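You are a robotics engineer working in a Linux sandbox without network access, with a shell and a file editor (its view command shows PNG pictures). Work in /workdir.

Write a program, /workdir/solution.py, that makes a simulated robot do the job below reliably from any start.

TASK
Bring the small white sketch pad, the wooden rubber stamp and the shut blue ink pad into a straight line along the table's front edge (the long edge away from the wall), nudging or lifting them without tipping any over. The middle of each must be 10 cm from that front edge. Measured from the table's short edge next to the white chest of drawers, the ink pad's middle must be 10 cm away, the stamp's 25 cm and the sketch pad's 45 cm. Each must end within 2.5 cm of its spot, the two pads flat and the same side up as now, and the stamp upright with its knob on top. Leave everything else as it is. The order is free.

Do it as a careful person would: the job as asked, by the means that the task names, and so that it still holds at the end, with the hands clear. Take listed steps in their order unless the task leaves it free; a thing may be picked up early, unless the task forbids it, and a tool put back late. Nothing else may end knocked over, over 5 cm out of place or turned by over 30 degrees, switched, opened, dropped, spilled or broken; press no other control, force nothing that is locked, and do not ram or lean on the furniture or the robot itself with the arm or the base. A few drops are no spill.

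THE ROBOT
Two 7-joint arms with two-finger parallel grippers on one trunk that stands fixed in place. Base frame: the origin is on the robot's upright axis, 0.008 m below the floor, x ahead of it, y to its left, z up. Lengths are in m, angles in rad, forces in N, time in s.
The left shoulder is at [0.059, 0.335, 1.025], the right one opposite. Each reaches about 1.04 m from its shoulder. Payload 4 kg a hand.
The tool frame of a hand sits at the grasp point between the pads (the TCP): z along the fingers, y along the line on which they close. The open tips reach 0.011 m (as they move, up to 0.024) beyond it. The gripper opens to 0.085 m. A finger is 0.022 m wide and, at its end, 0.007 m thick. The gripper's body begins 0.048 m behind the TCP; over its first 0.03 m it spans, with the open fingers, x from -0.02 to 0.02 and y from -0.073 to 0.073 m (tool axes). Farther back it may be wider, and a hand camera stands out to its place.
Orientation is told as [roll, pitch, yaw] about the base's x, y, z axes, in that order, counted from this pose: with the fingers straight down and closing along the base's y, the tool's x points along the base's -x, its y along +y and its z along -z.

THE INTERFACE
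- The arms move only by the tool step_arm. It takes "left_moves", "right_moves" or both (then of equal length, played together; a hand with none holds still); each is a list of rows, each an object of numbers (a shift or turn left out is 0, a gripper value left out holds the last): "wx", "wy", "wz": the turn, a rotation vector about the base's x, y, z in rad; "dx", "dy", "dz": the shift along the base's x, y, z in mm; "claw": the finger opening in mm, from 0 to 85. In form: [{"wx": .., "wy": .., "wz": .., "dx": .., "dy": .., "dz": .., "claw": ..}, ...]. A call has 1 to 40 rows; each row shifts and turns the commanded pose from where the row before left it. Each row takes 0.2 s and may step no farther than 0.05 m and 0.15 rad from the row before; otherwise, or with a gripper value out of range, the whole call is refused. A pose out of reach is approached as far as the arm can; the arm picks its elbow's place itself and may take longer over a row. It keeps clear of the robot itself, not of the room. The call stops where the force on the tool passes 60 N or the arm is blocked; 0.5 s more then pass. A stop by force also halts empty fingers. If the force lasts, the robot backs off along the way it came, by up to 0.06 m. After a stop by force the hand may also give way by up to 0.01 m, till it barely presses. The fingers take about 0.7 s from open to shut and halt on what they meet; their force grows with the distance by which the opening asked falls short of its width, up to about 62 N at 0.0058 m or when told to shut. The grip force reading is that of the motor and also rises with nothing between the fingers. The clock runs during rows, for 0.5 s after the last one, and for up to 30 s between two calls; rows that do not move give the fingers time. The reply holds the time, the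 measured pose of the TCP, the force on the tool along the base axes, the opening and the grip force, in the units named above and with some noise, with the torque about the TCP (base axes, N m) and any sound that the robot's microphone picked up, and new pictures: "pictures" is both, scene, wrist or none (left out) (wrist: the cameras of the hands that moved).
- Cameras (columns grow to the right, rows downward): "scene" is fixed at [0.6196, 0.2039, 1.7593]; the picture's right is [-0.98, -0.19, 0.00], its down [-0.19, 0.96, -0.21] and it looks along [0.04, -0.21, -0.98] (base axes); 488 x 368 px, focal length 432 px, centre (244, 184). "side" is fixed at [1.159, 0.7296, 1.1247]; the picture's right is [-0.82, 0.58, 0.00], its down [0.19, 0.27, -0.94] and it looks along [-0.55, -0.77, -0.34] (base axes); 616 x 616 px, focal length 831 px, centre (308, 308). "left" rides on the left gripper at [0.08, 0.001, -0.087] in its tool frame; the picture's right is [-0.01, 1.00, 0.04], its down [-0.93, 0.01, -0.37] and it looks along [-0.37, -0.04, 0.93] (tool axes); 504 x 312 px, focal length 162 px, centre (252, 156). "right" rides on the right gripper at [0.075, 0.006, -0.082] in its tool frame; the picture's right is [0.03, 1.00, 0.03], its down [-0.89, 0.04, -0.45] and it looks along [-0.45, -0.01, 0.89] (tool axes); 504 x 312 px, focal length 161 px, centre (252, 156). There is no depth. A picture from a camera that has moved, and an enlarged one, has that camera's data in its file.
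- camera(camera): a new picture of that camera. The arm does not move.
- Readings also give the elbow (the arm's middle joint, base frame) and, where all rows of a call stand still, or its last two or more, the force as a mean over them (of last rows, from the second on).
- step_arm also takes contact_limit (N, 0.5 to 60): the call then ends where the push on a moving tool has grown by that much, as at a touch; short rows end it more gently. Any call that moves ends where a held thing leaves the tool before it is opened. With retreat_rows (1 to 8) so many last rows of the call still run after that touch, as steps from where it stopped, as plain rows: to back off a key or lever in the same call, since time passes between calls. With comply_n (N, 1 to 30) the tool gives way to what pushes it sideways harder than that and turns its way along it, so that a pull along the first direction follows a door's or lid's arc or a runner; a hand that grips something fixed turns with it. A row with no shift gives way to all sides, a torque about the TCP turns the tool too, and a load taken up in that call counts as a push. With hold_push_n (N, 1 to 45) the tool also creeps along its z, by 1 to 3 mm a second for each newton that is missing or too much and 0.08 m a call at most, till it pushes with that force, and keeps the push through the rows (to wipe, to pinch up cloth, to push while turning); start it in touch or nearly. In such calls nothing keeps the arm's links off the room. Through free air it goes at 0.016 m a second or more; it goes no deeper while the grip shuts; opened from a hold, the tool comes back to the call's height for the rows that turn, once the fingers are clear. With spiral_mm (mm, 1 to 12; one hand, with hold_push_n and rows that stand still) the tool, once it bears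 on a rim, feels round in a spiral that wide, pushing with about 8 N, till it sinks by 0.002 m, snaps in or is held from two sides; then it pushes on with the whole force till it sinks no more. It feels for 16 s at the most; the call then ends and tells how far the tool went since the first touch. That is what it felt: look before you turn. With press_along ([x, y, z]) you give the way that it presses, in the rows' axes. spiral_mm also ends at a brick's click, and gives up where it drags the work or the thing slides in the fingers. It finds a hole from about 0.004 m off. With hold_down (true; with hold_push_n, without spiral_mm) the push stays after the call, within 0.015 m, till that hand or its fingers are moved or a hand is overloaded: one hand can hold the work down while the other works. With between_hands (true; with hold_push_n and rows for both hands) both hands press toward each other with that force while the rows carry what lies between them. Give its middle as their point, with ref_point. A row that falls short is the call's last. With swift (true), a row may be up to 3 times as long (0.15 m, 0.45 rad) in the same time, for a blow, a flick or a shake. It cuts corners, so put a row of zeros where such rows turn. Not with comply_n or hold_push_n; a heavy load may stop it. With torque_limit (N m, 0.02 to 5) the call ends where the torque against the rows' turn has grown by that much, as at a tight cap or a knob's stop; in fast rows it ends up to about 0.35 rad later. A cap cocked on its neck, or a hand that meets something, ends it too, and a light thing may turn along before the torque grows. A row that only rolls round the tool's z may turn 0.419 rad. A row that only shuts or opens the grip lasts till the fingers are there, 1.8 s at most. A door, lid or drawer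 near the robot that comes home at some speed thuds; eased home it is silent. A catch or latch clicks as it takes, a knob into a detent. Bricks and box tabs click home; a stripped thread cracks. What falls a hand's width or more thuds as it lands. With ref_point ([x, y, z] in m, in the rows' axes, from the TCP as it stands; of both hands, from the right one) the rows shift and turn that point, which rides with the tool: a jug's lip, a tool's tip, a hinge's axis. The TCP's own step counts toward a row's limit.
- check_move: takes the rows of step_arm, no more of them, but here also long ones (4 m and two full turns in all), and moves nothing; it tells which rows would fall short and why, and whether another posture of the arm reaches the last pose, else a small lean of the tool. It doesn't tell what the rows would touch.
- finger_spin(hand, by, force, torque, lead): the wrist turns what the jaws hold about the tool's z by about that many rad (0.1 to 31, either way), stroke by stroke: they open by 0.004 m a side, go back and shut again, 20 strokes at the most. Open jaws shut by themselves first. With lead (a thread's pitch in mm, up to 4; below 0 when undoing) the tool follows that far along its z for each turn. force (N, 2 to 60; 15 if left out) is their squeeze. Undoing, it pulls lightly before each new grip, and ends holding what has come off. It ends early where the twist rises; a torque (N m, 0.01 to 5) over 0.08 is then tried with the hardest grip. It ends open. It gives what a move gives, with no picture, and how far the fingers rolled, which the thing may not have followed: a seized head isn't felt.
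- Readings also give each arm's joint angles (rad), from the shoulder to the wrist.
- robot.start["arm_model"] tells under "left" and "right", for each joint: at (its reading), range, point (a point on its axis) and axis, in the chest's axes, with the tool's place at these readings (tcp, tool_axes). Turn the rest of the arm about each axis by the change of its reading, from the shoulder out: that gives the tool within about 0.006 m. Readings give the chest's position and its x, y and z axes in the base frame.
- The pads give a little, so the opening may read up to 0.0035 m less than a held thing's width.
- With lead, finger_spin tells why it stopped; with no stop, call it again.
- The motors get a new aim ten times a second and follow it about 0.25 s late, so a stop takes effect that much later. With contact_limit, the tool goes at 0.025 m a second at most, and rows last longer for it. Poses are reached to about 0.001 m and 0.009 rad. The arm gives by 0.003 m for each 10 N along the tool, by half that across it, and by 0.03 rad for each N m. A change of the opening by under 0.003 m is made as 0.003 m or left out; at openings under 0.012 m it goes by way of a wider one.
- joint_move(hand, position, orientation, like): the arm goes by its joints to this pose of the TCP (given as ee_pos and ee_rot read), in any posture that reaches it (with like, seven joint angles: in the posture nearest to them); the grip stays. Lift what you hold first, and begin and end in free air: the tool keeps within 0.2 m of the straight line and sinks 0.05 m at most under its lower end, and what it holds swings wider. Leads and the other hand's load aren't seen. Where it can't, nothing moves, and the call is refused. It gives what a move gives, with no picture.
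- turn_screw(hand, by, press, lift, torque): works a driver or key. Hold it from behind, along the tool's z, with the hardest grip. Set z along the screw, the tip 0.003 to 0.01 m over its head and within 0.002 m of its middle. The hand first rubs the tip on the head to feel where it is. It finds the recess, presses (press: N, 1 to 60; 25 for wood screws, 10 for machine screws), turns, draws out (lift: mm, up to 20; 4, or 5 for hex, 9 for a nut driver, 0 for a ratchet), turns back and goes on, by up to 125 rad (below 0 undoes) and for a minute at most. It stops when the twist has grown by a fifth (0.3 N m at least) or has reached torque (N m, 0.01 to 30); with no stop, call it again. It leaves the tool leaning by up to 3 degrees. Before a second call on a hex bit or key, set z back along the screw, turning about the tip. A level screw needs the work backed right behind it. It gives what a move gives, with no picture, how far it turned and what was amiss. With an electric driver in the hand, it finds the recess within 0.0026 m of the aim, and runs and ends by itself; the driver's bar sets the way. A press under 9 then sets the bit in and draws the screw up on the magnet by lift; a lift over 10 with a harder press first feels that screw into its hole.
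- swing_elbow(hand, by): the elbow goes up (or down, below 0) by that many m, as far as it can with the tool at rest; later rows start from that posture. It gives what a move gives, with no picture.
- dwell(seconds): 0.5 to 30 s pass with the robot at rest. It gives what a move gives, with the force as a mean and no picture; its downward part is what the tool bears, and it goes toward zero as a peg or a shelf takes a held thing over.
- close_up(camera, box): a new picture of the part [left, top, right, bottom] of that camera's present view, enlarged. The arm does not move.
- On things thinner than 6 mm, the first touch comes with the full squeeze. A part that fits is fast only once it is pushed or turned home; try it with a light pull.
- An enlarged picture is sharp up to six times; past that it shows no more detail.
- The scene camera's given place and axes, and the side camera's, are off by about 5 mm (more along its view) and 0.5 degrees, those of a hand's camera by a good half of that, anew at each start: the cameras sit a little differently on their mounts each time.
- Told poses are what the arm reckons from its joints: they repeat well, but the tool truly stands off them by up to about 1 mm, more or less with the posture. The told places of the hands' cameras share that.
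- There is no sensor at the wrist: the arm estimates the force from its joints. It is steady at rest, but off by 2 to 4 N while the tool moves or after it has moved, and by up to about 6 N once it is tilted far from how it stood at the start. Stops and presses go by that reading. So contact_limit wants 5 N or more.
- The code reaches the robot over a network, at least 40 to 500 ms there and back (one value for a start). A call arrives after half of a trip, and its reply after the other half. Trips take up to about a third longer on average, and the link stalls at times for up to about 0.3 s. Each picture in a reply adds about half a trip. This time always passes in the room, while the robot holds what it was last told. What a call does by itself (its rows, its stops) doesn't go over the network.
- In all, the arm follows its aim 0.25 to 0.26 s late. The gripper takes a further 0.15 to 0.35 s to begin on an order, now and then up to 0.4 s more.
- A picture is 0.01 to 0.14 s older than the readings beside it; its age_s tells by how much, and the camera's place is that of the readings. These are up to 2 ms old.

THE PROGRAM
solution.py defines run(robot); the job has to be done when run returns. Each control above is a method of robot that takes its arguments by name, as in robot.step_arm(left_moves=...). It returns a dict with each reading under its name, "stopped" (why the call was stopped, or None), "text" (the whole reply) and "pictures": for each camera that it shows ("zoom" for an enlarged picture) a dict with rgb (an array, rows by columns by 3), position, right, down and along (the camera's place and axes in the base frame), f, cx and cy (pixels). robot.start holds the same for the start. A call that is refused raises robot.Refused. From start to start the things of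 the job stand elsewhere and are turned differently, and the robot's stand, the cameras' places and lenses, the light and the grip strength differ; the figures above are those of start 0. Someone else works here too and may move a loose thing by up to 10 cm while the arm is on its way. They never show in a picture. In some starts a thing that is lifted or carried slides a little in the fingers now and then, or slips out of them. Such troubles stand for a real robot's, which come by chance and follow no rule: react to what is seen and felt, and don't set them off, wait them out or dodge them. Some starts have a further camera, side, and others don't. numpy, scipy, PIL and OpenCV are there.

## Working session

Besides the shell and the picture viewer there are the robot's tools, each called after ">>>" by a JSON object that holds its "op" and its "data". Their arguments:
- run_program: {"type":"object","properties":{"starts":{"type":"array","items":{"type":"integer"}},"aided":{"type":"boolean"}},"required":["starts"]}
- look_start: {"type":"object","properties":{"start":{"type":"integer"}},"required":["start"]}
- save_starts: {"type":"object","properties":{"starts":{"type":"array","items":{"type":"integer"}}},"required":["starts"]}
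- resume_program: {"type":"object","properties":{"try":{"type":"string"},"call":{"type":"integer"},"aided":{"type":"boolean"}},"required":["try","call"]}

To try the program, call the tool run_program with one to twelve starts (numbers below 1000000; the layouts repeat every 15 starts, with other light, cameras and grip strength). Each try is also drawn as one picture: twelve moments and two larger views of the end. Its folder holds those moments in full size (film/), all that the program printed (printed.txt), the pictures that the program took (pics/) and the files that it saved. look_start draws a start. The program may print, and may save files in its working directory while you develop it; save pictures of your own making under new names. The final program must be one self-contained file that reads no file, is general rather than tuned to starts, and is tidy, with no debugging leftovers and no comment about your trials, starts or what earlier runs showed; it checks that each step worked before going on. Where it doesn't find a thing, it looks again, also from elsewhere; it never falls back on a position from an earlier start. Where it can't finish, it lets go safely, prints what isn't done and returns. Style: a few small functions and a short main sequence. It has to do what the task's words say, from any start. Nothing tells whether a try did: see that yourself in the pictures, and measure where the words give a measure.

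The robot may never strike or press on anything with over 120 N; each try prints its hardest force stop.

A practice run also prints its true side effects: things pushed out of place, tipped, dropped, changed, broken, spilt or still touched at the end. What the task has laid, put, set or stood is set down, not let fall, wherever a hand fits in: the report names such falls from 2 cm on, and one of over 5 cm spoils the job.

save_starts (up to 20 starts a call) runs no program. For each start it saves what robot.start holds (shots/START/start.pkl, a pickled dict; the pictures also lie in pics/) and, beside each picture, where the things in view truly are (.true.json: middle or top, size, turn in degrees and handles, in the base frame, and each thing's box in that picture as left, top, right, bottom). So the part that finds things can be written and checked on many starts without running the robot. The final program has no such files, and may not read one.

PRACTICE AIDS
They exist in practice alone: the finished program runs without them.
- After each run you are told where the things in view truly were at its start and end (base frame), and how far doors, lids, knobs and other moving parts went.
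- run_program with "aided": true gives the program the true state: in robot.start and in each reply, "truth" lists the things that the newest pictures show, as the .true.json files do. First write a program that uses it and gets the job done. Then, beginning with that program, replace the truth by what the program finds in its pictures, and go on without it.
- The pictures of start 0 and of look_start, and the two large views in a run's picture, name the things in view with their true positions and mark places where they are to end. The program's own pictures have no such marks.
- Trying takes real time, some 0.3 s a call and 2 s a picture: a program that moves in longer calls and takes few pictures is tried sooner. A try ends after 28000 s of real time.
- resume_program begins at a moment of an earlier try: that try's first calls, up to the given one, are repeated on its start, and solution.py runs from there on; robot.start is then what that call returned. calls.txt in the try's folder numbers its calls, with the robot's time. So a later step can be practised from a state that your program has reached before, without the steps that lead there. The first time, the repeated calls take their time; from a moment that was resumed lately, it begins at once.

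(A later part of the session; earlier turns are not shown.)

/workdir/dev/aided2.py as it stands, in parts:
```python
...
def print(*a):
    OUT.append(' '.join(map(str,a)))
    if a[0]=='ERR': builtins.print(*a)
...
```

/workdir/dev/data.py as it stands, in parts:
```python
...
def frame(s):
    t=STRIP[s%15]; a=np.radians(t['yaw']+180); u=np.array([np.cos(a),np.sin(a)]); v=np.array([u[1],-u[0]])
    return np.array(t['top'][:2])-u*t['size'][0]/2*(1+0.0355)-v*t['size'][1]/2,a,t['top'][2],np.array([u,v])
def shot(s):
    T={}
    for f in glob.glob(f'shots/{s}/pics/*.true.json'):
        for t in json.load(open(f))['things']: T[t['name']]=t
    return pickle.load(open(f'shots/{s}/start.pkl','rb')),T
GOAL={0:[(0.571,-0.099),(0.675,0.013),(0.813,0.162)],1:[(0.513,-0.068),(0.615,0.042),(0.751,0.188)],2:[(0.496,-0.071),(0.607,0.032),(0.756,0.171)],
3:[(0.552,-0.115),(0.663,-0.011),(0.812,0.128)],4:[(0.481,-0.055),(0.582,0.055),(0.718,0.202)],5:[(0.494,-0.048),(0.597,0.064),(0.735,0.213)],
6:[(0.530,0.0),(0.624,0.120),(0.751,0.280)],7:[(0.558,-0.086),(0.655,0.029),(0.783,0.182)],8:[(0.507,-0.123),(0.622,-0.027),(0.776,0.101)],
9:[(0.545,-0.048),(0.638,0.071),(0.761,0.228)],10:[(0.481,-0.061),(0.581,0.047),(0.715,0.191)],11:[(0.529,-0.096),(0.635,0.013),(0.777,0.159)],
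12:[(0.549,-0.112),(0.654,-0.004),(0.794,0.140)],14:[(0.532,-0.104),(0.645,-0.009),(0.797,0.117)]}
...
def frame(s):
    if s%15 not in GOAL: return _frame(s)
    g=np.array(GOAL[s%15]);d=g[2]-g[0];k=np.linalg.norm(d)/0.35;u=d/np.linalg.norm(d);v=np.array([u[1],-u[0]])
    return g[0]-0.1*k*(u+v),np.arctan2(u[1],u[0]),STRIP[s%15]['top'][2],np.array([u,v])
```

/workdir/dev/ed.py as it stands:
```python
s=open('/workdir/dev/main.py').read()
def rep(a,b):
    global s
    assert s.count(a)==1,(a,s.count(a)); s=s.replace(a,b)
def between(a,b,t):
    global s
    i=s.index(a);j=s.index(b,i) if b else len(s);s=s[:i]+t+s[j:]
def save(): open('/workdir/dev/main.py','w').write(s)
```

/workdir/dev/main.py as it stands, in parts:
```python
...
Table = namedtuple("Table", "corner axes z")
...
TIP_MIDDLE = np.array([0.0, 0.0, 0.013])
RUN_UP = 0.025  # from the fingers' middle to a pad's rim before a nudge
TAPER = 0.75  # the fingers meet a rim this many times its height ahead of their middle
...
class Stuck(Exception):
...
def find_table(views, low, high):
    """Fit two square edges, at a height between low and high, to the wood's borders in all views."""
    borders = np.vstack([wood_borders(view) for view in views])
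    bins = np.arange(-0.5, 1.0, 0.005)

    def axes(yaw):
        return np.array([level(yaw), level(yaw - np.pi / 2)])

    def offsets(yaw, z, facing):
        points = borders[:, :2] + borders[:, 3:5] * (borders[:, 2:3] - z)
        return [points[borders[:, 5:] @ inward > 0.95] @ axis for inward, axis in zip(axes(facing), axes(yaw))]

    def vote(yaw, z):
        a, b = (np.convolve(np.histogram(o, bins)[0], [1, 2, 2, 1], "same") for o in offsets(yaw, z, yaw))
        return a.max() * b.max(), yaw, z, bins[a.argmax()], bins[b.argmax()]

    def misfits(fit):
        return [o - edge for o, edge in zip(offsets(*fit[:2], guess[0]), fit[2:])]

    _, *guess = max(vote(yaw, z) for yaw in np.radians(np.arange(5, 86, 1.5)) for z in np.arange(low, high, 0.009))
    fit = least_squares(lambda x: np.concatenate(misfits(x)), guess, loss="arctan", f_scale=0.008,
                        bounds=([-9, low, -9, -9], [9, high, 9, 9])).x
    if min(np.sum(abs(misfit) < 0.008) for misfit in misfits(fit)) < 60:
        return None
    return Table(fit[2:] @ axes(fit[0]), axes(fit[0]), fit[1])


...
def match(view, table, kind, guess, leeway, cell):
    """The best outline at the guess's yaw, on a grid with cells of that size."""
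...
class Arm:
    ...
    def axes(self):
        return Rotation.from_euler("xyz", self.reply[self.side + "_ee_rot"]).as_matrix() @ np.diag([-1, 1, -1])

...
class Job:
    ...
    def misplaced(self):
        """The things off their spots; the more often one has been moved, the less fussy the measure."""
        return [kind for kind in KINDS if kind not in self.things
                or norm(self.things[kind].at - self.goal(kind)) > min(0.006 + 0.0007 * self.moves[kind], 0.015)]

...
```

>>> {"op": "run_program", "data": {"starts": [134,149,164,150,165,153,168,171,172,174]}}

```text
start 134: the program ran to its end; ended at 249 s after 75 calls; force stops 0; side effects: none; picture: runs/019_start134/film.png
truly, at the start (base frame, m): sketch pad middle [0.948, 0.146, 0.745], turned -115.0 degrees; table front strip top [1.04, 0.286, 0.74], turned -140.0 degrees; rubber stamp middle [0.831, -0.031, 0.779], turned -170.0 degrees; ink pad middle [0.62, -0.191, 0.747], turned -110.0 degrees; ink pad lid middle [0.62, -0.191, 0.754], turned to -0.0 degrees (shut 0.0, open 178.0); graphite pencil middle [0.827, -0.226, 0.744], turned -56.0 degrees; ruler middle [0.778, -0.423, 0.742], turned -34.0 degrees
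truly, at the end (base frame, m): sketch pad middle [0.809, 0.12, 0.745], turned -109.0 degrees; table front strip top [1.04, 0.286, 0.74], turned -140.0 degrees; rubber stamp middle [0.657, -0.008, 0.779], turned -170.0 degrees; ink pad middle [0.535, -0.104, 0.747], turned -102.0 degrees; ink pad lid middle [0.535, -0.104, 0.755], turned to -0.0 degrees (shut 0.0, open 178.0)
truly, parts that move: ink pad lid turns from 0 (shut) to 178 (open) degrees: -0 at the start, -0 to -0 on the way, -0 at the end; notebook cover turns from 0 (shut) to 182 (open) degrees: 181.6 at the start, 181.6 to 181.6 on the way, 181.6 at the end
nu:skex3 nu:inkx3 ca:rubx1

start 149: the program ran to its end; ended at 287 s after 90 calls; force stops 0; side effects: none; picture: runs/019_start149/film.png
truly, at the start (base frame, m): sketch pad middle [0.948, 0.146, 0.745], turned -115.0 degrees; table front strip top [1.04, 0.286, 0.74], turned -140.0 degrees; rubber stamp middle [0.831, -0.031, 0.779], turned -170.0 degrees; ink pad middle [0.62, -0.191, 0.747], turned -110.0 degrees; ink pad lid middle [0.62, -0.191, 0.754], turned to -0.0 degrees (shut 0.0, open 178.0); graphite pencil middle [0.827, -0.226, 0.744], turned -56.0 degrees
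truly, at the end (base frame, m): sketch pad middle [0.815, 0.129, 0.745], turned -142.0 degrees; table front strip top [1.04, 0.286, 0.74], turned -140.0 degrees; rubber stamp middle [0.653, -0.007, 0.779], turned -169.0 degrees; ink pad middle [0.542, -0.107, 0.747], turned -96.0 degrees; ink pad lid middle [0.542, -0.107, 0.755], turned to -0.0 degrees (shut 0.0, open 178.0)
truly, parts that move: ink pad lid turns from 0 (shut) to 178 (open) degrees: -0 at the start, -0 to -0 on the way, -0 at the end; notebook cover turns from 0 (shut) to 182 (open) degrees: 181.6 at the start, 181.6 to 181.6 on the way, 181.6 at the end
nu:skex3 nu:inkx5 ca:rubx1

start 164: the program ran to its end; ended at 320 s after 97 calls; force stops 0; side effects: none; picture: runs/019_start164/film.png
truly, at the start (base frame, m): sketch pad middle [0.948, 0.146, 0.745], turned -115.0 degrees; table front strip top [1.04, 0.286, 0.74], turned -140.0 degrees; rubber stamp middle [0.831, -0.031, 0.779], turned -170.0 degrees; ink pad middle [0.62, -0.191, 0.747], turned -110.0 degrees; ink pad lid middle [0.62, -0.191, 0.754], turned to -0.0 degrees (shut 0.0, open 178.0); graphite pencil middle [0.827, -0.226, 0.744], turned -56.0 degrees; ruler middle [0.778, -0.423, 0.742], turned -34.0 degrees
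truly, at the end (base frame, m): sketch pad middle [0.808, 0.128, 0.745], turned -178.0 degrees; rubber stamp middle [0.651, -0.006, 0.779], turned -170.0 degrees; ink pad middle [0.538, -0.106, 0.747], turned -97.0 degrees; ink pad lid middle [0.538, -0.106, 0.755], turned to -0.0 degrees (shut 0.0, open 178.0)
truly, parts that move: ink pad lid turns from 0 (shut) to 178 (open) degrees: -0 at the start, -0 to -0 on the way, -0 at the end; notebook cover turns from 0 (shut) to 182 (open) degrees: 181.6 at the start, 181.6 to 181.6 on the way, 181.6 at the end
nu:skex5 nu:inkx4 ca:rubx1

start 150: the program ran to its end; ended at 271 s after 82 calls; force stops 0; side effects: none; picture: runs/019_start150/film.png
truly, at the start (base frame, m): sketch pad middle [0.936, 0.199, 0.775], turned -108.0 degrees; table front strip top [1.038, 0.369, 0.771], turned -133.0 degrees; rubber stamp middle [0.788, -0.074, 0.81], turned -163.0 degrees; ink pad middle [0.655, -0.205, 0.778], turned -103.0 degrees; ink pad lid middle [0.655, -0.205, 0.786], turned to -0.0 degrees (shut 0.0, open 178.0)
truly, at the end (base frame, m): sketch pad middle [0.813, 0.161, 0.775], turned -109.0 degrees; table front strip top [1.038, 0.369, 0.771], turned -133.0 degrees; rubber stamp middle [0.676, 0.011, 0.81], turned -163.0 degrees; ink pad middle [0.576, -0.102, 0.778], turned -100.0 degrees; ink pad lid middle [0.576, -0.102, 0.786], turned to -0.0 degrees (shut 0.0, open 178.0)
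truly, parts that move: ink pad lid turns from 0 (shut) to 178 (open) degrees: -0 at the start, -0 to -0 on the way, -0 at the end; notebook cover turns from 0 (shut) to 182 (open) degrees: 181.6 at the start, 181.6 to 181.6 on the way, 181.6 at the end
nu:skex3 nu:inkx4 ca:rubx1

start 165: the program ran to its end; ended at 278 s after 88 calls; force stops 0; side effects: none; picture: runs/019_start165/film.png
truly, at the start (base frame, m): sketch pad middle [0.936, 0.199, 0.775], turned -108.0 degrees; table front strip top [1.038, 0.369, 0.771], turned -133.0 degrees; rubber stamp middle [0.788, -0.074, 0.81], turned -163.0 degrees; ink pad middle [0.655, -0.205, 0.778], turned -103.0 degrees; ink pad lid middle [0.655, -0.205, 0.786], turned to -0.0 degrees (shut 0.0, open 178.0)
truly, at the end (base frame, m): sketch pad middle [0.811, 0.162, 0.775], turned -89.0 degrees; table front strip top [1.038, 0.369, 0.771], turned -133.0 degrees; rubber stamp middle [0.674, 0.012, 0.81], turned -163.0 degrees; ink pad middle [0.572, -0.096, 0.778], turned -101.0 degrees; ink pad lid middle [0.572, -0.096, 0.786], turned to -0.0 degrees (shut 0.0, open 178.0)
truly, parts that move: ink pad lid turns from 0 (shut) to 178 (open) degrees: -0 at the start, -0 to -0 on the way, -0 at the end; notebook cover turns from 0 (shut) to 182 (open) degrees: 181.6 at the start, 181.6 to 181.6 on the way, 181.6 at the end
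nu:skex4 nu:inkx4 ca:rubx1

start 153: the program ran to its end; ended at 243 s after 75 calls; force stops 0; side effects: none; picture: runs/019_start153/film.png
truly, at the start (base frame, m): sketch pad middle [0.919, 0.134, 0.757], turned -112.0 degrees; table front strip top [1.052, 0.318, 0.753], turned -137.0 degrees; rubber stamp middle [0.761, -0.044, 0.792], turned -167.0 degrees; ink pad middle [0.626, -0.167, 0.759], turned -107.0 degrees; ink pad lid middle [0.626, -0.167, 0.768], turned to -0.0 degrees (shut 0.0, open 178.0); graphite pencil middle [0.863, -0.224, 0.756], turned -53.0 degrees
truly, at the end (base frame, m): sketch pad middle [0.813, 0.122, 0.757], turned -100.0 degrees; table front strip top [1.052, 0.318, 0.753], turned -137.0 degrees; rubber stamp middle [0.664, -0.013, 0.792], turned -167.0 degrees; ink pad middle [0.552, -0.117, 0.759], turned -102.0 degrees; ink pad lid middle [0.552, -0.117, 0.768], turned to -0.0 degrees (shut 0.0, open 178.0)
truly, parts that move: ink pad lid turns from 0 (shut) to 178 (open) degrees: -0 at the start, -0 to -0 on the way, -0 at the end; notebook cover turns from 0 (shut) to 182 (open) degrees: 181.6 at the start, 181.6 to 181.6 on the way, 181.6 at the end
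nu:skex3 nu:inkx3 ca:rubx1

start 168: the program ran to its end; ended at 243 s after 75 calls; force stops 0; side effects: none; picture: runs/019_start168/film.png
truly, at the start (base frame, m): sketch pad middle [0.919, 0.134, 0.757], turned -112.0 degrees; table front strip top [1.052, 0.318, 0.753], turned -137.0 degrees; rubber stamp middle [0.761, -0.044, 0.792], turned -167.0 degrees; ink pad middle [0.626, -0.167, 0.759], turned -107.0 degrees; ink pad lid middle [0.626, -0.167, 0.768], turned to -0.0 degrees (shut 0.0, open 178.0); graphite pencil middle [0.863, -0.224, 0.756], turned -53.0 degrees
truly, at the end (base frame, m): sketch pad middle [0.811, 0.12, 0.757], turned -89.0 degrees; table front strip top [1.052, 0.318, 0.753], turned -137.0 degrees; rubber stamp middle [0.658, -0.012, 0.792], turned -166.0 degrees; ink pad middle [0.552, -0.117, 0.759], turned -100.0 degrees; ink pad lid middle [0.552, -0.117, 0.768], turned to -0.0 degrees (shut 0.0, open 178.0)
truly, parts that move: ink pad lid turns from 0 (shut) to 178 (open) degrees: -0 at the start, -0 to -0 on the way, -0 at the end; notebook cover turns from 0 (shut) to 182 (open) degrees: 181.6 at the start, 181.6 to 181.6 on the way, 181.6 at the end
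nu:skex3 nu:inkx3 ca:rubx1

start 171: the program ran to its end; ended at 274 s after 86 calls; force stops 0; side effects: none; picture: runs/019_start171/film.png
truly, at the start (base frame, m): sketch pad middle [0.885, 0.316, 0.77], turned -103.0 degrees; table front strip top [0.96, 0.503, 0.766], turned -128.0 degrees; rubber stamp middle [0.747, 0.048, 0.806], turned -158.0 degrees; ink pad middle [0.647, -0.054, 0.772], turned -98.0 degrees; ink pad lid middle [0.647, -0.054, 0.78], turned to -0.0 degrees (shut 0.0, open 178.0)
truly, at the end (base frame, m): sketch pad middle [0.753, 0.275, 0.77], turned -97.0 degrees; table front strip top [0.96, 0.503, 0.766], turned -128.0 degrees; rubber stamp middle [0.622, 0.117, 0.806], turned -158.0 degrees; ink pad middle [0.533, 0.006, 0.772], turned -94.0 degrees; ink pad lid middle [0.533, 0.006, 0.78], turned to -0.0 degrees (shut 0.0, open 178.0)
truly, parts that move: ink pad lid turns from 0 (shut) to 178 (open) degrees: -0 at the start, -0 to -0 on the way, -0 at the end; notebook cover turns from 0 (shut) to 182 (open) degrees: 181.6 at the start, 181.6 to 181.6 on the way, 181.6 at the end
nu:skex3 nu:inkx4 ca:rubx1

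start 172: the program ran to its end; ended at 242 s after 75 calls; force stops 0; side effects: none; picture: runs/019_start172/film.png
truly, at the start (base frame, m): sketch pad middle [0.883, 0.184, 0.756], turned -105.0 degrees; table front strip top [0.996, 0.396, 0.751], turned -130.0 degrees; rubber stamp middle [0.786, 0.005, 0.79], turned -160.0 degrees; ink pad middle [0.7, -0.115, 0.758], turned -100.0 degrees; ink pad lid middle [0.7, -0.115, 0.765], turned to -0.0 degrees (shut 0.0, open 178.0); graphite pencil middle [0.875, -0.155, 0.755], turned -46.0 degrees
truly, at the end (base frame, m): sketch pad middle [0.789, 0.18, 0.756], turned -95.0 degrees; rubber stamp middle [0.658, 0.029, 0.79], turned -160.0 degrees; ink pad middle [0.557, -0.085, 0.758], turned -92.0 degrees; ink pad lid middle [0.557, -0.085, 0.765], turned to -0.0 degrees (shut 0.0, open 178.0)
truly, parts that move: ink pad lid turns from 0 (shut) to 178 (open) degrees: -0 at the start, -0 to -0 on the way, -0 at the end; notebook cover turns from 0 (shut) to 182 (open) degrees: 181.6 at the start, 181.6 to 181.6 on the way, 181.6 at the end
nu:skex2 nu:inkx4 ca:rubx1

start 174: the program ran to its end; ended at 243 s after 75 calls; force stops 0; side effects: none; picture: runs/019_start174/film.png
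truly, at the start (base frame, m): sketch pad middle [0.885, 0.277, 0.757], turned -103.0 degrees; table front strip top [0.965, 0.449, 0.753], turned -128.0 degrees; rubber stamp middle [0.762, 0.024, 0.792], turned -158.0 degrees; ink pad middle [0.683, -0.071, 0.759], turned -98.0 degrees; ink pad lid middle [0.683, -0.071, 0.767], turned to -0.0 degrees (shut 0.0, open 178.0); graphite pencil middle [0.864, -0.105, 0.757], turned -44.0 degrees; ruler middle [0.81, -0.292, 0.754], turned -25.0 degrees
truly, at the end (base frame, m): sketch pad middle [0.764, 0.231, 0.757], turned -90.0 degrees; table front strip top [0.965, 0.449, 0.753], turned -128.0 degrees; rubber stamp middle [0.639, 0.07, 0.792], turned -158.0 degrees; ink pad middle [0.548, -0.054, 0.759], turned -95.0 degrees; ink pad lid middle [0.548, -0.054, 0.767], turned to -0.0 degrees (shut 0.0, open 178.0)
truly, parts that move: ink pad lid turns from 0 (shut) to 178 (open) degrees: -0 at the start, -0 to -0 on the way, -0 at the end; notebook cover turns from 0 (shut) to 182 (open) degrees: 181.6 at the start, 181.6 to 181.6 on the way, 181.6 at the end
nu:skex3 nu:inkx3 ca:rubx1
```

```bash
cd /workdir && cat > /tmp/bud.py <<'E'
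import re,glob,sys,numpy as np
sys.path.insert(0,'dev')
from data import *
GOAL[13]=[(0.533,-0.068),(0.635,0.041),(0.772,0.187)]
R=[]
for f in sorted(glob.glob('runs/009_*/out.txt')+glob.glob('runs/01*_*/out.txt')):
    s=int(f.split('start')[1].split('/')[0]);t=open(f).read();t=t[t.rindex('TABLE'):]
    g=[np.array(eval(x)) for x in re.findall(r'array\((\[[^\[\]]*\])\)',t)][1:]
    c,a,z,ax=frame(s);G=np.array(GOAL[s%15]);k=np.linalg.norm(G[2]-G[0])/0.35
    lit=(g[0]-c)@ax.T-[0.45,0.1];mk=(g[0]-G[2])@ax.T;li=(g[1]-c)@ax.T-[0.1,0.1]
    R.append((s%15,s,k,*(1000*lit),*(1000*li),*(1000*mk)))
R=np.array(sorted(R));np.set_printoptions(precision=1,suppress=True,linewidth=150)
print('layout k | sketch literal err (along,in) mean | ink literal | sketch vs mark | std')
for l in range(15):
    r=R[R[:,0]==l];print(l,len(r),round(r[0,2],3),r[:,3:].mean(0),r[:,3:5].std(0),np.hypot(r[:,7],r[:,8]).max().round(1))
print(R[:,3:].mean(0),R[:,3:].std(0))
print(R[R[:,1]==149])
E
python /tmp/bud.py; grep -E "search sketch|NUDGE sk|TABLE|z=np" runs/019_start149/out.txt | cut -c1-200
```

```text
   search sketch pad sc 0.70 at [0.948 0.146] yaw -25 size [149. 106.]
   search sketch pad sc 0.19 at [ 0.594 -0.18 ] yaw -19 size [126. 114.]
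   search sketch pad sc 0.08 at [ 0.57  -0.296] yaw -39 size [138. 106.]
   search sketch pad sc 0.81 at [0.947 0.145] yaw -25 size [146. 104.]
NUDGE sketch pad [-0.054  0.025]
   search sketch pad sc 0.82 at [0.915 0.205] yaw -56 size [146. 104.]
   search sketch pad sc 0.81 at [0.915 0.204] yaw -56 size [146. 104.]
NUDGE sketch pad [-0.05  -0.034]
   search sketch pad sc 0.81 at [0.864 0.167] yaw -53 size [146. 104.]
NUDGE sketch pad [-0.048 -0.036]
   search sketch pad sc 0.80 at [0.814 0.128] yaw -52 size [146. 104.]
   search sketch pad sc 0.80 at [0.814 0.128] yaw -52 size [146. 104.]
TABLE Table(corner=array([ 0.40067131, -0.09025327]), axes=array([[ 0.76726947,  0.64132485],
       [ 0.64132485, -0.76726947]]), z=np.float64(0.7405144333739249)) [array([0.81 , 0.122]), array([ 0.542, -0.103]), array([ 0.657, -0.007])]Traceback (most recent call last):
  File "/tmp/bud.py", line 9, in <module>
    c,a,z,ax=frame(s);G=np.array(GOAL[s%15]);k=np.linalg.norm(G[2]-G[0])/0.35
             ~~~~~^^^
  File "/workdir/dev/data.py", line 29, in frame
    return g[0]-0.1*k*(u+v),np.arctan2(u[1],u[0]),STRIP[s%15]['top'][2],np.array([u,v])
                                                  ~~~~~^^^^^^
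KeyError: 12
```

```bash
cd /workdir && sed -i 's/^R=\[\]/R=[]\nfor l in range(15):STRIP.setdefault(l,{"top":[0,0,0]})/' /tmp/bud.py && python /tmp/bud.py; python -c "
import json
for k,v in sorted(json.load(open('dev/strips.json')).items(),key=lambda x:int(x[0])):print(k,v['top'],v['size'],v['yaw'])"
```

```text
layout k | sketch literal err (along,in) mean | ink literal | sketch vs mark | std
0 10 1.017 [ 3.5  2.1  3.3  3.5 -4.1  0.4] [1.5 1.9] 7.6
1 6 0.999 [3.3 2.4 3.2 2.2 3.9 2.5] [2.1 1.5] 7.8
2 6 1.015 [ 0.9  2.5  0.6  3.6 -5.7  1. ] [2.1 1.1] 9.9
3 9 1.017 [ 3.7  1.9  3.6  2.4 -3.8  0.2] [2.  1.7] 7.1
4 5 0.999 [2.4 1.  2.5 1.5 2.9 1.1] [3.4 1.9] 7.2
5 4 1.015 [ 2.2  1.3  2.1  5.4 -4.6 -0.2] [1.5 1.3] 5.8
6 6 1.019 [ 3.8  3.4  4.   1.6 -4.8  1.5] [3.2 1.1] 9.8
7 7 1.0 [3.  3.  2.9 2.4 3.1 3. ] [2.3 2.8] 9.0
8 5 1.0 [1.  2.3 0.6 1.8 0.9 2.3] [2.2 1.2] 5.1
9 5 1.001 [2.3 2.6 2.1 2.4 1.7 2.5] [2.8 1.6] 6.1
10 4 0.983 [ 2.2 -0.1  2.1  0.2 10.   1.6] [2.3 1.4] 13.0
11 4 1.016 [ 2.1  0.5  2.2  1.1 -5.3 -1.1] [1.  2.9] 8.2
12 4 1.004 [ 1.8  3.6  1.8  1.9 -0.   3.2] [1.8 1.1] 4.5
13 4 0.999 [ 1.3 -0.3  1.6  0.3  1.9 -0.1] [1.4 1.2] 4.2
14 11 0.986 [ 4.1  3.1  4.2  2.6 10.5  4.5] [2.6 1.4] 16.3
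[2.8 2.1 2.7 2.3 0.6 1.7] [2.5 2.  2.5 2.1 5.9 2.3]
[[ 14.  149.    1.    6.8   3.1   6.9   4.2  13.2   4.5]
 [ 14.  149.    1.    6.8   3.1   6.9   4.2  13.2   4.5]]
0 [1.038, 0.369, 0.771] [1.465, 0.244] -133.0
1 [0.973, 0.392, 0.75] [1.44, 0.24] -133.0
2 [0.996, 0.36, 0.772] [1.462, 0.244] -137.0
3 [1.052, 0.318, 0.753] [1.464, 0.244] -137.0
4 [0.939, 0.407, 0.747] [1.44, 0.24] -133.0
5 [0.957, 0.423, 0.762] [1.462, 0.244] -132.0
6 [0.96, 0.503, 0.766] [1.465, 0.244] -128.0
7 [0.996, 0.396, 0.751] [1.44, 0.24] -130.0
8 [1.022, 0.273, 0.745] [1.44, 0.24] -140.0
9 [0.965, 0.449, 0.753] [1.44, 0.24] -128.0
10 [0.934, 0.39, 0.738] [1.416, 0.236] -133.0
11 [1.008, 0.36, 0.768] [1.465, 0.244] -134.0
13 [0.995, 0.389, 0.758] [1.44, 0.24] -133.0
14 [1.04, 0.286, 0.74] [1.418, 0.236] -140.0
```

```bash
cd /workdir && cat > /tmp/bud2.py <<'E'
import re,glob,sys,json,numpy as np
sys.path.insert(0,'dev')
from data import *
GOAL[13]=[(0.533,-0.068),(0.635,0.041),(0.772,0.187)]
for l in range(15):STRIP.setdefault(l,{"top":[0,0,0]})
T={}
for s in range(20):
    for n,t in shot(s)[1].items():
        if 'centre' in t:T.setdefault(s%15,{})[n]=np.array(t['centre'][:2])
R=[];seen=set()
for f in sorted(glob.glob('runs/009_*/out.txt')+glob.glob('runs/01[14589]_*/out.txt')):
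    s=int(f.split('start')[1].split('/')[0]);txt=open(f).read();t=txt[txt.rindex('TABLE'):]
    if s in seen:continue
    seen.add(s)
    g=[np.array(eval(x)) for x in re.findall(r'array\((\[[^\[\]]*\])\)',t)][1:]
    c,a,z,ax=frame(s);last={};out={}
    for l in txt.split('\n'):
        m=re.match(r'\s+search (.*) sc (\S+) at \[(.*?)\]',l)
        if m:last[m[1]]=np.array(m[3].split(),float)
        m=re.match(r'(SLIDE|NUDGE|CARRY) (.*) \[',l)
        if m and m[2] not in out and m[2] in T[s%15]: out[m[2]]=(last[m[2]]-T[s%15][m[2]])@ax.T
    if len(out)<3:continue
    e=[(g[i]-c)@ax.T-sp for i,sp in enumerate(([.45,.1],[.1,.1],[.25,.1]))];o=[out[n] for n in('sketch pad','ink pad','rubber stamp')]
    R.append(1000*np.r_[np.ravel(e),np.ravel(o),np.ravel(e)-np.ravel(o)])
R=np.array(R);np.set_printoptions(precision=1,suppress=True,linewidth=150);print(len(R))
for n,i in(('goal',0),('thing',6),('net',12)):print(n,R[:,i:i+6].mean(0),R[:,i:i+6].std(0),abs(R[:,i:i+6]).max(0))
E
python /tmp/bud2.py
```

```text
60
goal [2.9 2.1 2.8 2.4 2.9 2.3] [2.6 2.1 2.6 2.1 2.5 1.9] [9.4 6.9 9.9 8.  9.3 6.5]
thing [0.4 0.4 1.2 0.7 1.1 0.4] [1.8 2.5 2.4 2.1 2.3 2.2] [5.7 6.4 7.7 5.  6.3 6.4]
net [2.5 1.7 1.6 1.7 1.7 1.9] [3.  2.1 2.  1.3 2.2 1.8] [10.9  6.5  8.5  5.1  9.3  7.6]
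```

```bash
cd /workdir/dev && python - <<'E'
from ed import *
rep("return Table(fit[2:] @ axes(fit[0]), axes(fit[0]), fit[1])","return Table((fit[2:] - BORDER) @ axes(fit[0]), axes(fit[0]), fit[1])")
rep("RUN_UP = 0.025 ","BORDER = 0.002  # the wood's colour ends this far inside the table's edge\nRUN_UP = 0.025 ")
rep("min(0.006 + 0.0007 * self.moves[kind], 0.015)","min(0.006 + 0.0004 * self.moves[kind], 0.012)")
save()
E
cd .. && awk 'length>120' dev/main.py; python -m pyflakes dev/main.py 2>&1 | head; cp dev/main.py solution.py; grep -nE "open\(|pickle|truth|FORCE|print" solution.py; wc -l solution.py; md5sum solution.py
```

```text
python3.13: No module named pyflakes
612:        print("Stopped:", reason)
615:        print(f"Not done: the {kind.name} is not known to be on its spot.")
615 solution.py
59f6873580b346a5fa93593d6ae14a10  solution.py
```

>>> {"op": "run_program", "data": {"starts": [3000,3001,3002,3003,3004,3005,3006,3007,3008,3009,3010,3014]}}

```text
start 3000: the program ran to its end; ended at 179 s after 60 calls; force stops 0; side effects: none; picture: runs/020_start3000/film.png
truly, at the start (base frame, m): sketch pad middle [0.936, 0.199, 0.775], turned -108.0 degrees; table front strip top [1.038, 0.369, 0.771], turned -133.0 degrees; rubber stamp middle [0.788, -0.074, 0.81], turned -163.0 degrees; ink pad middle [0.655, -0.205, 0.778], turned -103.0 degrees; ink pad lid middle [0.655, -0.205, 0.786], turned to -0.0 degrees (shut 0.0, open 178.0)
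truly, at the end (base frame, m): sketch pad middle [0.803, 0.157, 0.775], turned -99.0 degrees; table front strip top [1.038, 0.369, 0.771], turned -133.0 degrees; rubber stamp middle [0.671, 0.01, 0.81], turned -163.0 degrees; ink pad middle [0.567, -0.098, 0.778], turned -102.0 degrees; ink pad lid middle [0.567, -0.098, 0.786], turned to -0.0 degrees (shut 0.0, open 178.0)
truly, parts that move: ink pad lid turns from 0 (shut) to 178 (open) degrees: -0 at the start, -0 to -0 on the way, -0 at the end; notebook cover turns from 0 (shut) to 182 (open) degrees: 181.6 at the start, 181.6 to 181.6 on the way, 181.6 at the end

start 3001: the program ran to its end; ended at 250 s after 82 calls; force stops 0; side effects: none; picture: runs/020_start3001/film.png
truly, at the start (base frame, m): sketch pad middle [0.806, 0.15, 0.755], turned -108.0 degrees; table front strip top [0.973, 0.392, 0.75], turned -133.0 degrees; rubber stamp middle [0.688, -0.014, 0.789], turned -163.0 degrees; ink pad middle [0.559, -0.16, 0.757], turned -103.0 degrees; ink pad lid middle [0.559, -0.16, 0.764], turned to -0.0 degrees (shut 0.0, open 178.0); graphite pencil middle [0.826, -0.152, 0.754], turned -49.0 degrees; ruler middle [0.825, -0.308, 0.752], turned -16.0 degrees
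truly, at the end (base frame, m): sketch pad middle [0.749, 0.185, 0.755], turned -108.0 degrees; rubber stamp middle [0.613, 0.041, 0.789], turned -163.0 degrees; ink pad middle [0.507, -0.067, 0.757], turned -103.0 degrees; ink pad lid middle [0.507, -0.067, 0.764], turned to -0.0 degrees (shut 0.0, open 178.0)
truly, parts that move: ink pad lid turns from 0 (shut) to 178 (open) degrees: -0 at the start, -0 to -0 on the way, -0 at the end

start 3002: the program ran to its end; ended at 185 s after 57 calls; force stops 0; side effects: none; picture: runs/020_start3002/film.png
truly, at the start (base frame, m): sketch pad middle [0.794, 0.092, 0.776], turned -112.0 degrees; table front strip top [0.996, 0.36, 0.772], turned -137.0 degrees; rubber stamp middle [0.683, -0.1, 0.811], turned -167.0 degrees; ink pad middle [0.572, -0.176, 0.778], turned -107.0 degrees; ink pad lid middle [0.572, -0.176, 0.786], turned to -0.0 degrees (shut 0.0, open 178.0); graphite pencil middle [0.806, -0.18, 0.775], turned -53.0 degrees; ruler middle [0.782, -0.333, 0.773], turned -66.0 degrees
truly, at the end (base frame, m): sketch pad middle [0.744, 0.165, 0.776], turned -118.0 degrees; rubber stamp middle [0.603, 0.03, 0.811], turned -168.0 degrees; ink pad middle [0.491, -0.07, 0.778], turned -107.0 degrees; ink pad lid middle [0.491, -0.07, 0.786], turned to -0.0 degrees (shut 0.0, open 178.0); ruler middle [0.782, -0.333, 0.773], turned -66.0 degrees
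truly, parts that move: ink pad lid turns from 0 (shut) to 178 (open) degrees: -0 at the start, -0 to -0 on the way, -0 at the end

start 3003: the program ran to its end; ended at 170 s after 55 calls; force stops 0; side effects: none; picture: runs/020_start3003/film.png
truly, at the start (base frame, m): sketch pad middle [0.919, 0.134, 0.757], turned -112.0 degrees; table front strip top [1.052, 0.318, 0.753], turned -137.0 degrees; rubber stamp middle [0.761, -0.044, 0.792], turned -167.0 degrees; ink pad middle [0.626, -0.167, 0.759], turned -107.0 degrees; ink pad lid middle [0.626, -0.167, 0.768], turned to -0.0 degrees (shut 0.0, open 178.0); graphite pencil middle [0.863, -0.224, 0.756], turned -53.0 degrees; ruler middle [0.815, -0.453, 0.754], turned -43.0 degrees
truly, at the end (base frame, m): sketch pad middle [0.806, 0.128, 0.757], turned -109.0 degrees; rubber stamp middle [0.661, -0.009, 0.792], turned -167.0 degrees; ink pad middle [0.548, -0.115, 0.759], turned -107.0 degrees; ink pad lid middle [0.548, -0.115, 0.768], turned to -0.0 degrees (shut 0.0, open 178.0)
truly, parts that move: ink pad lid turns from 0 (shut) to 178 (open) degrees: -0 at the start, -0 to -0 on the way, -0 at the end; notebook cover turns from 0 (shut) to 182 (open) degrees: 181.6 at the start, 181.6 to 181.6 on the way, 181.6 at the end

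start 3004: the program ran to its end; ended at 221 s after 75 calls; force stops 0; side effects: none; picture: runs/020_start3004/film.png
truly, at the start (base frame, m): sketch pad middle [0.72, 0.131, 0.751], turned -108.0 degrees; table front strip top [0.939, 0.407, 0.747], turned -133.0 degrees; rubber stamp middle [0.635, -0.039, 0.786], turned -163.0 degrees; ink pad middle [0.531, -0.156, 0.753], turned -103.0 degrees; ink pad lid middle [0.531, -0.156, 0.761], turned to -0.0 degrees (shut 0.0, open 178.0); ruler middle [0.744, -0.28, 0.748], turned -73.0 degrees; graphite pencil middle [0.795, -0.138, 0.75], turned -49.0 degrees
truly, at the end (base frame, m): sketch pad middle [0.722, 0.207, 0.751], turned -109.0 degrees; rubber stamp middle [0.584, 0.06, 0.786], turned -161.0 degrees; ink pad middle [0.48, -0.054, 0.753], turned -102.0 degrees; ink pad lid middle [0.48, -0.054, 0.761], turned to -0.0 degrees (shut 0.0, open 178.0); ruler middle [0.744, -0.28, 0.748], turned -73.0 degrees
truly, parts that move: ink pad lid turns from 0 (shut) to 178 (open) degrees: -0 at the start, -0 to -0 on the way, -0 at the end

start 3005: the program ran to its end; ended at 238 s after 82 calls; force stops 0; side effects: none; picture: runs/020_start3005/film.png
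truly, at the start (base frame, m): sketch pad middle [0.77, 0.156, 0.766], turned -107.0 degrees; table front strip top [0.957, 0.423, 0.762], turned -132.0 degrees; rubber stamp middle [0.714, 0.012, 0.801], turned -162.0 degrees; ink pad middle [0.547, -0.156, 0.769], turned -102.0 degrees; ink pad lid middle [0.547, -0.156, 0.777], turned to -0.0 degrees (shut 0.0, open 178.0); ruler middle [0.822, -0.328, 0.763], turned -72.0 degrees; graphite pencil middle [0.813, -0.131, 0.765], turned -48.0 degrees
truly, at the end (base frame, m): sketch pad middle [0.728, 0.21, 0.766], turned -108.0 degrees; rubber stamp middle [0.591, 0.063, 0.801], turned -161.0 degrees; ink pad middle [0.491, -0.047, 0.769], turned -102.0 degrees; ink pad lid middle [0.491, -0.047, 0.777], turned to -0.0 degrees (shut 0.0, open 178.0)
truly, parts that move: ink pad lid turns from 0 (shut) to 178 (open) degrees: -0 at the start, -0 to -0 on the way, -0 at the end

start 3006: the program ran to its end; ended at 191 s after 58 calls; force stops 0; side effects: none; picture: runs/020_start3006/film.png
truly, at the start (base frame, m): sketch pad middle [0.885, 0.316, 0.77], turned -103.0 degrees; table front strip top [0.96, 0.503, 0.766], turned -128.0 degrees; rubber stamp middle [0.747, 0.048, 0.806], turned -158.0 degrees; ink pad middle [0.647, -0.054, 0.772], turned -98.0 degrees; ink pad lid middle [0.647, -0.054, 0.78], turned to -0.0 degrees (shut 0.0, open 178.0)
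truly, at the end (base frame, m): sketch pad middle [0.747, 0.276, 0.77], turned -102.0 degrees; table front strip top [0.96, 0.503, 0.766], turned -128.0 degrees; rubber stamp middle [0.623, 0.12, 0.806], turned -159.0 degrees; ink pad middle [0.528, 0.001, 0.772], turned -98.0 degrees; ink pad lid middle [0.528, 0.001, 0.78], turned to -0.0 degrees (shut 0.0, open 178.0)
truly, parts that move: ink pad lid turns from 0 (shut) to 178 (open) degrees: -0 at the start, -0 to -0 on the way, -0 at the end

start 3007: the program ran to its end; ended at 174 s after 59 calls; force stops 0; side effects: none; picture: runs/020_start3007/film.png
truly, at the start (base frame, m): sketch pad middle [0.883, 0.184, 0.756], turned -105.0 degrees; table front strip top [0.996, 0.396, 0.751], turned -130.0 degrees; rubber stamp middle [0.786, 0.005, 0.79], turned -160.0 degrees; ink pad middle [0.7, -0.115, 0.758], turned -100.0 degrees; ink pad lid middle [0.7, -0.115, 0.765], turned to -0.0 degrees (shut 0.0, open 178.0); graphite pencil middle [0.875, -0.155, 0.755], turned -46.0 degrees; ruler middle [0.864, -0.311, 0.753], turned -34.0 degrees
truly, at the end (base frame, m): sketch pad middle [0.78, 0.178, 0.756], turned -105.0 degrees; table front strip top [0.996, 0.396, 0.751], turned -130.0 degrees; rubber stamp middle [0.655, 0.028, 0.79], turned -159.0 degrees; ink pad middle [0.556, -0.087, 0.758], turned -100.0 degrees; ink pad lid middle [0.556, -0.087, 0.765], turned to -0.0 degrees (shut 0.0, open 178.0)
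truly, parts that move: ink pad lid turns from 0 (shut) to 178 (open) degrees: -0 at the start, -0 to -0 on the way, -0 at the end

start 3008: the program ran to its end; ended at 232 s after 74 calls; force stops 0; side effects: none; picture: runs/020_start3008/film.png
truly, at the start (base frame, m): sketch pad middle [0.825, 0.05, 0.749], turned -115.0 degrees; table front strip top [1.022, 0.273, 0.745], turned -140.0 degrees; rubber stamp middle [0.719, -0.07, 0.784], turned -170.0 degrees; ink pad middle [0.6, -0.194, 0.752], turned -110.0 degrees; ink pad lid middle [0.6, -0.194, 0.76], turned to -0.0 degrees (shut 0.0, open 178.0); graphite pencil middle [0.807, -0.247, 0.748], turned -56.0 degrees; ruler middle [0.783, -0.434, 0.746], turned -23.0 degrees
truly, at the end (base frame, m): sketch pad middle [0.778, 0.098, 0.749], turned -137.0 degrees; rubber stamp middle [0.624, -0.028, 0.784], turned -170.0 degrees; ink pad middle [0.506, -0.125, 0.752], turned -110.0 degrees; ink pad lid middle [0.506, -0.125, 0.76], turned to -0.0 degrees (shut 0.0, open 178.0)
truly, parts that move: ink pad lid turns from 0 (shut) to 178 (open) degrees: -0 at the start, -0 to -0 on the way, -0 at the end; notebook cover turns from 0 (shut) to 182 (open) degrees: 181.6 at the start, 181.6 to 181.6 on the way, 181.6 at the end

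start 3009: the program ran to its end; ended at 250 s after 83 calls; force stops 0; side effects: none; picture: runs/020_start3009/film.png
truly, at the start (base frame, m): sketch pad middle [0.885, 0.277, 0.757], turned -103.0 degrees; table front strip top [0.965, 0.449, 0.753], turned -128.0 degrees; rubber stamp middle [0.762, 0.024, 0.792], turned -158.0 degrees; ink pad middle [0.683, -0.071, 0.759], turned -98.0 degrees; ink pad lid middle [0.683, -0.071, 0.767], turned to -0.0 degrees (shut 0.0, open 178.0); graphite pencil middle [0.864, -0.105, 0.757], turned -44.0 degrees; ruler middle [0.81, -0.292, 0.754], turned -25.0 degrees
truly, at the end (base frame, m): sketch pad middle [0.757, 0.232, 0.757], turned -87.0 degrees; table front strip top [0.965, 0.449, 0.753], turned -128.0 degrees; rubber stamp middle [0.635, 0.074, 0.792], turned -158.0 degrees; ink pad middle [0.54, -0.047, 0.759], turned -98.0 degrees; ink pad lid middle [0.54, -0.047, 0.767], turned to -0.0 degrees (shut 0.0, open 178.0)
truly, parts that move: ink pad lid turns from 0 (shut) to 178 (open) degrees: -0 at the start, -0 to -0 on the way, -0 at the end; notebook cover turns from 0 (shut) to 182 (open) degrees: 181.6 at the start, 181.6 to 181.6 on the way, 181.6 at the end

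start 3010: the program ran to its end; ended at 175 s after 61 calls; force stops 0; side effects: none; picture: runs/020_start3010/film.png
truly, at the start (base frame, m): sketch pad middle [0.864, 0.254, 0.743], turned -108.0 degrees; table front strip top [0.934, 0.39, 0.738], turned -133.0 degrees; rubber stamp middle [0.679, 0.006, 0.777], turned -163.0 degrees; ink pad middle [0.607, -0.096, 0.745], turned -103.0 degrees; ink pad lid middle [0.607, -0.096, 0.752], turned to -0.0 degrees (shut 0.0, open 178.0); graphite pencil middle [0.788, -0.145, 0.742], turned -49.0 degrees; ruler middle [0.793, -0.345, 0.74], turned -25.0 degrees
truly, at the end (base frame, m): sketch pad middle [0.717, 0.194, 0.743], turned -96.0 degrees; table front strip top [0.934, 0.39, 0.738], turned -133.0 degrees; rubber stamp middle [0.584, 0.048, 0.777], turned -163.0 degrees; ink pad middle [0.481, -0.063, 0.745], turned -103.0 degrees; ink pad lid middle [0.481, -0.063, 0.752], turned to -0.0 degrees (shut 0.0, open 178.0)
truly, parts that move: ink pad lid turns from 0 (shut) to 178 (open) degrees: -0 at the start, -0 to -0 on the way, -0 at the end

start 3014: the program ran to its end; ended at 196 s after 60 calls; force stops 0; side effects: none; picture: runs/020_start3014/film.png
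truly, at the start (base frame, m): sketch pad middle [0.948, 0.146, 0.745], turned -115.0 degrees; table front strip top [1.04, 0.286, 0.74], turned -140.0 degrees; rubber stamp middle [0.831, -0.031, 0.779], turned -170.0 degrees; ink pad middle [0.62, -0.191, 0.747], turned -110.0 degrees; ink pad lid middle [0.62, -0.191, 0.754], turned to -0.0 degrees (shut 0.0, open 178.0); graphite pencil middle [0.827, -0.226, 0.744], turned -56.0 degrees; ruler middle [0.778, -0.423, 0.742], turned -34.0 degrees
truly, at the end (base frame, m): sketch pad middle [0.801, 0.116, 0.745], turned -112.0 degrees; table front strip top [1.04, 0.286, 0.74], turned -140.0 degrees; rubber stamp middle [0.649, -0.012, 0.779], turned -171.0 degrees; ink pad middle [0.533, -0.107, 0.747], turned -110.0 degrees; ink pad lid middle [0.533, -0.107, 0.755], turned to -0.0 degrees (shut 0.0, open 178.0)
truly, parts that move: ink pad lid turns from 0 (shut) to 178 (open) degrees: -0 at the start, -0 to -0 on the way, -0 at the end; notebook cover turns from 0 (shut) to 182 (open) degrees: 181.6 at the start, 181.6 to 181.6 on the way, 181.6 at the end
```

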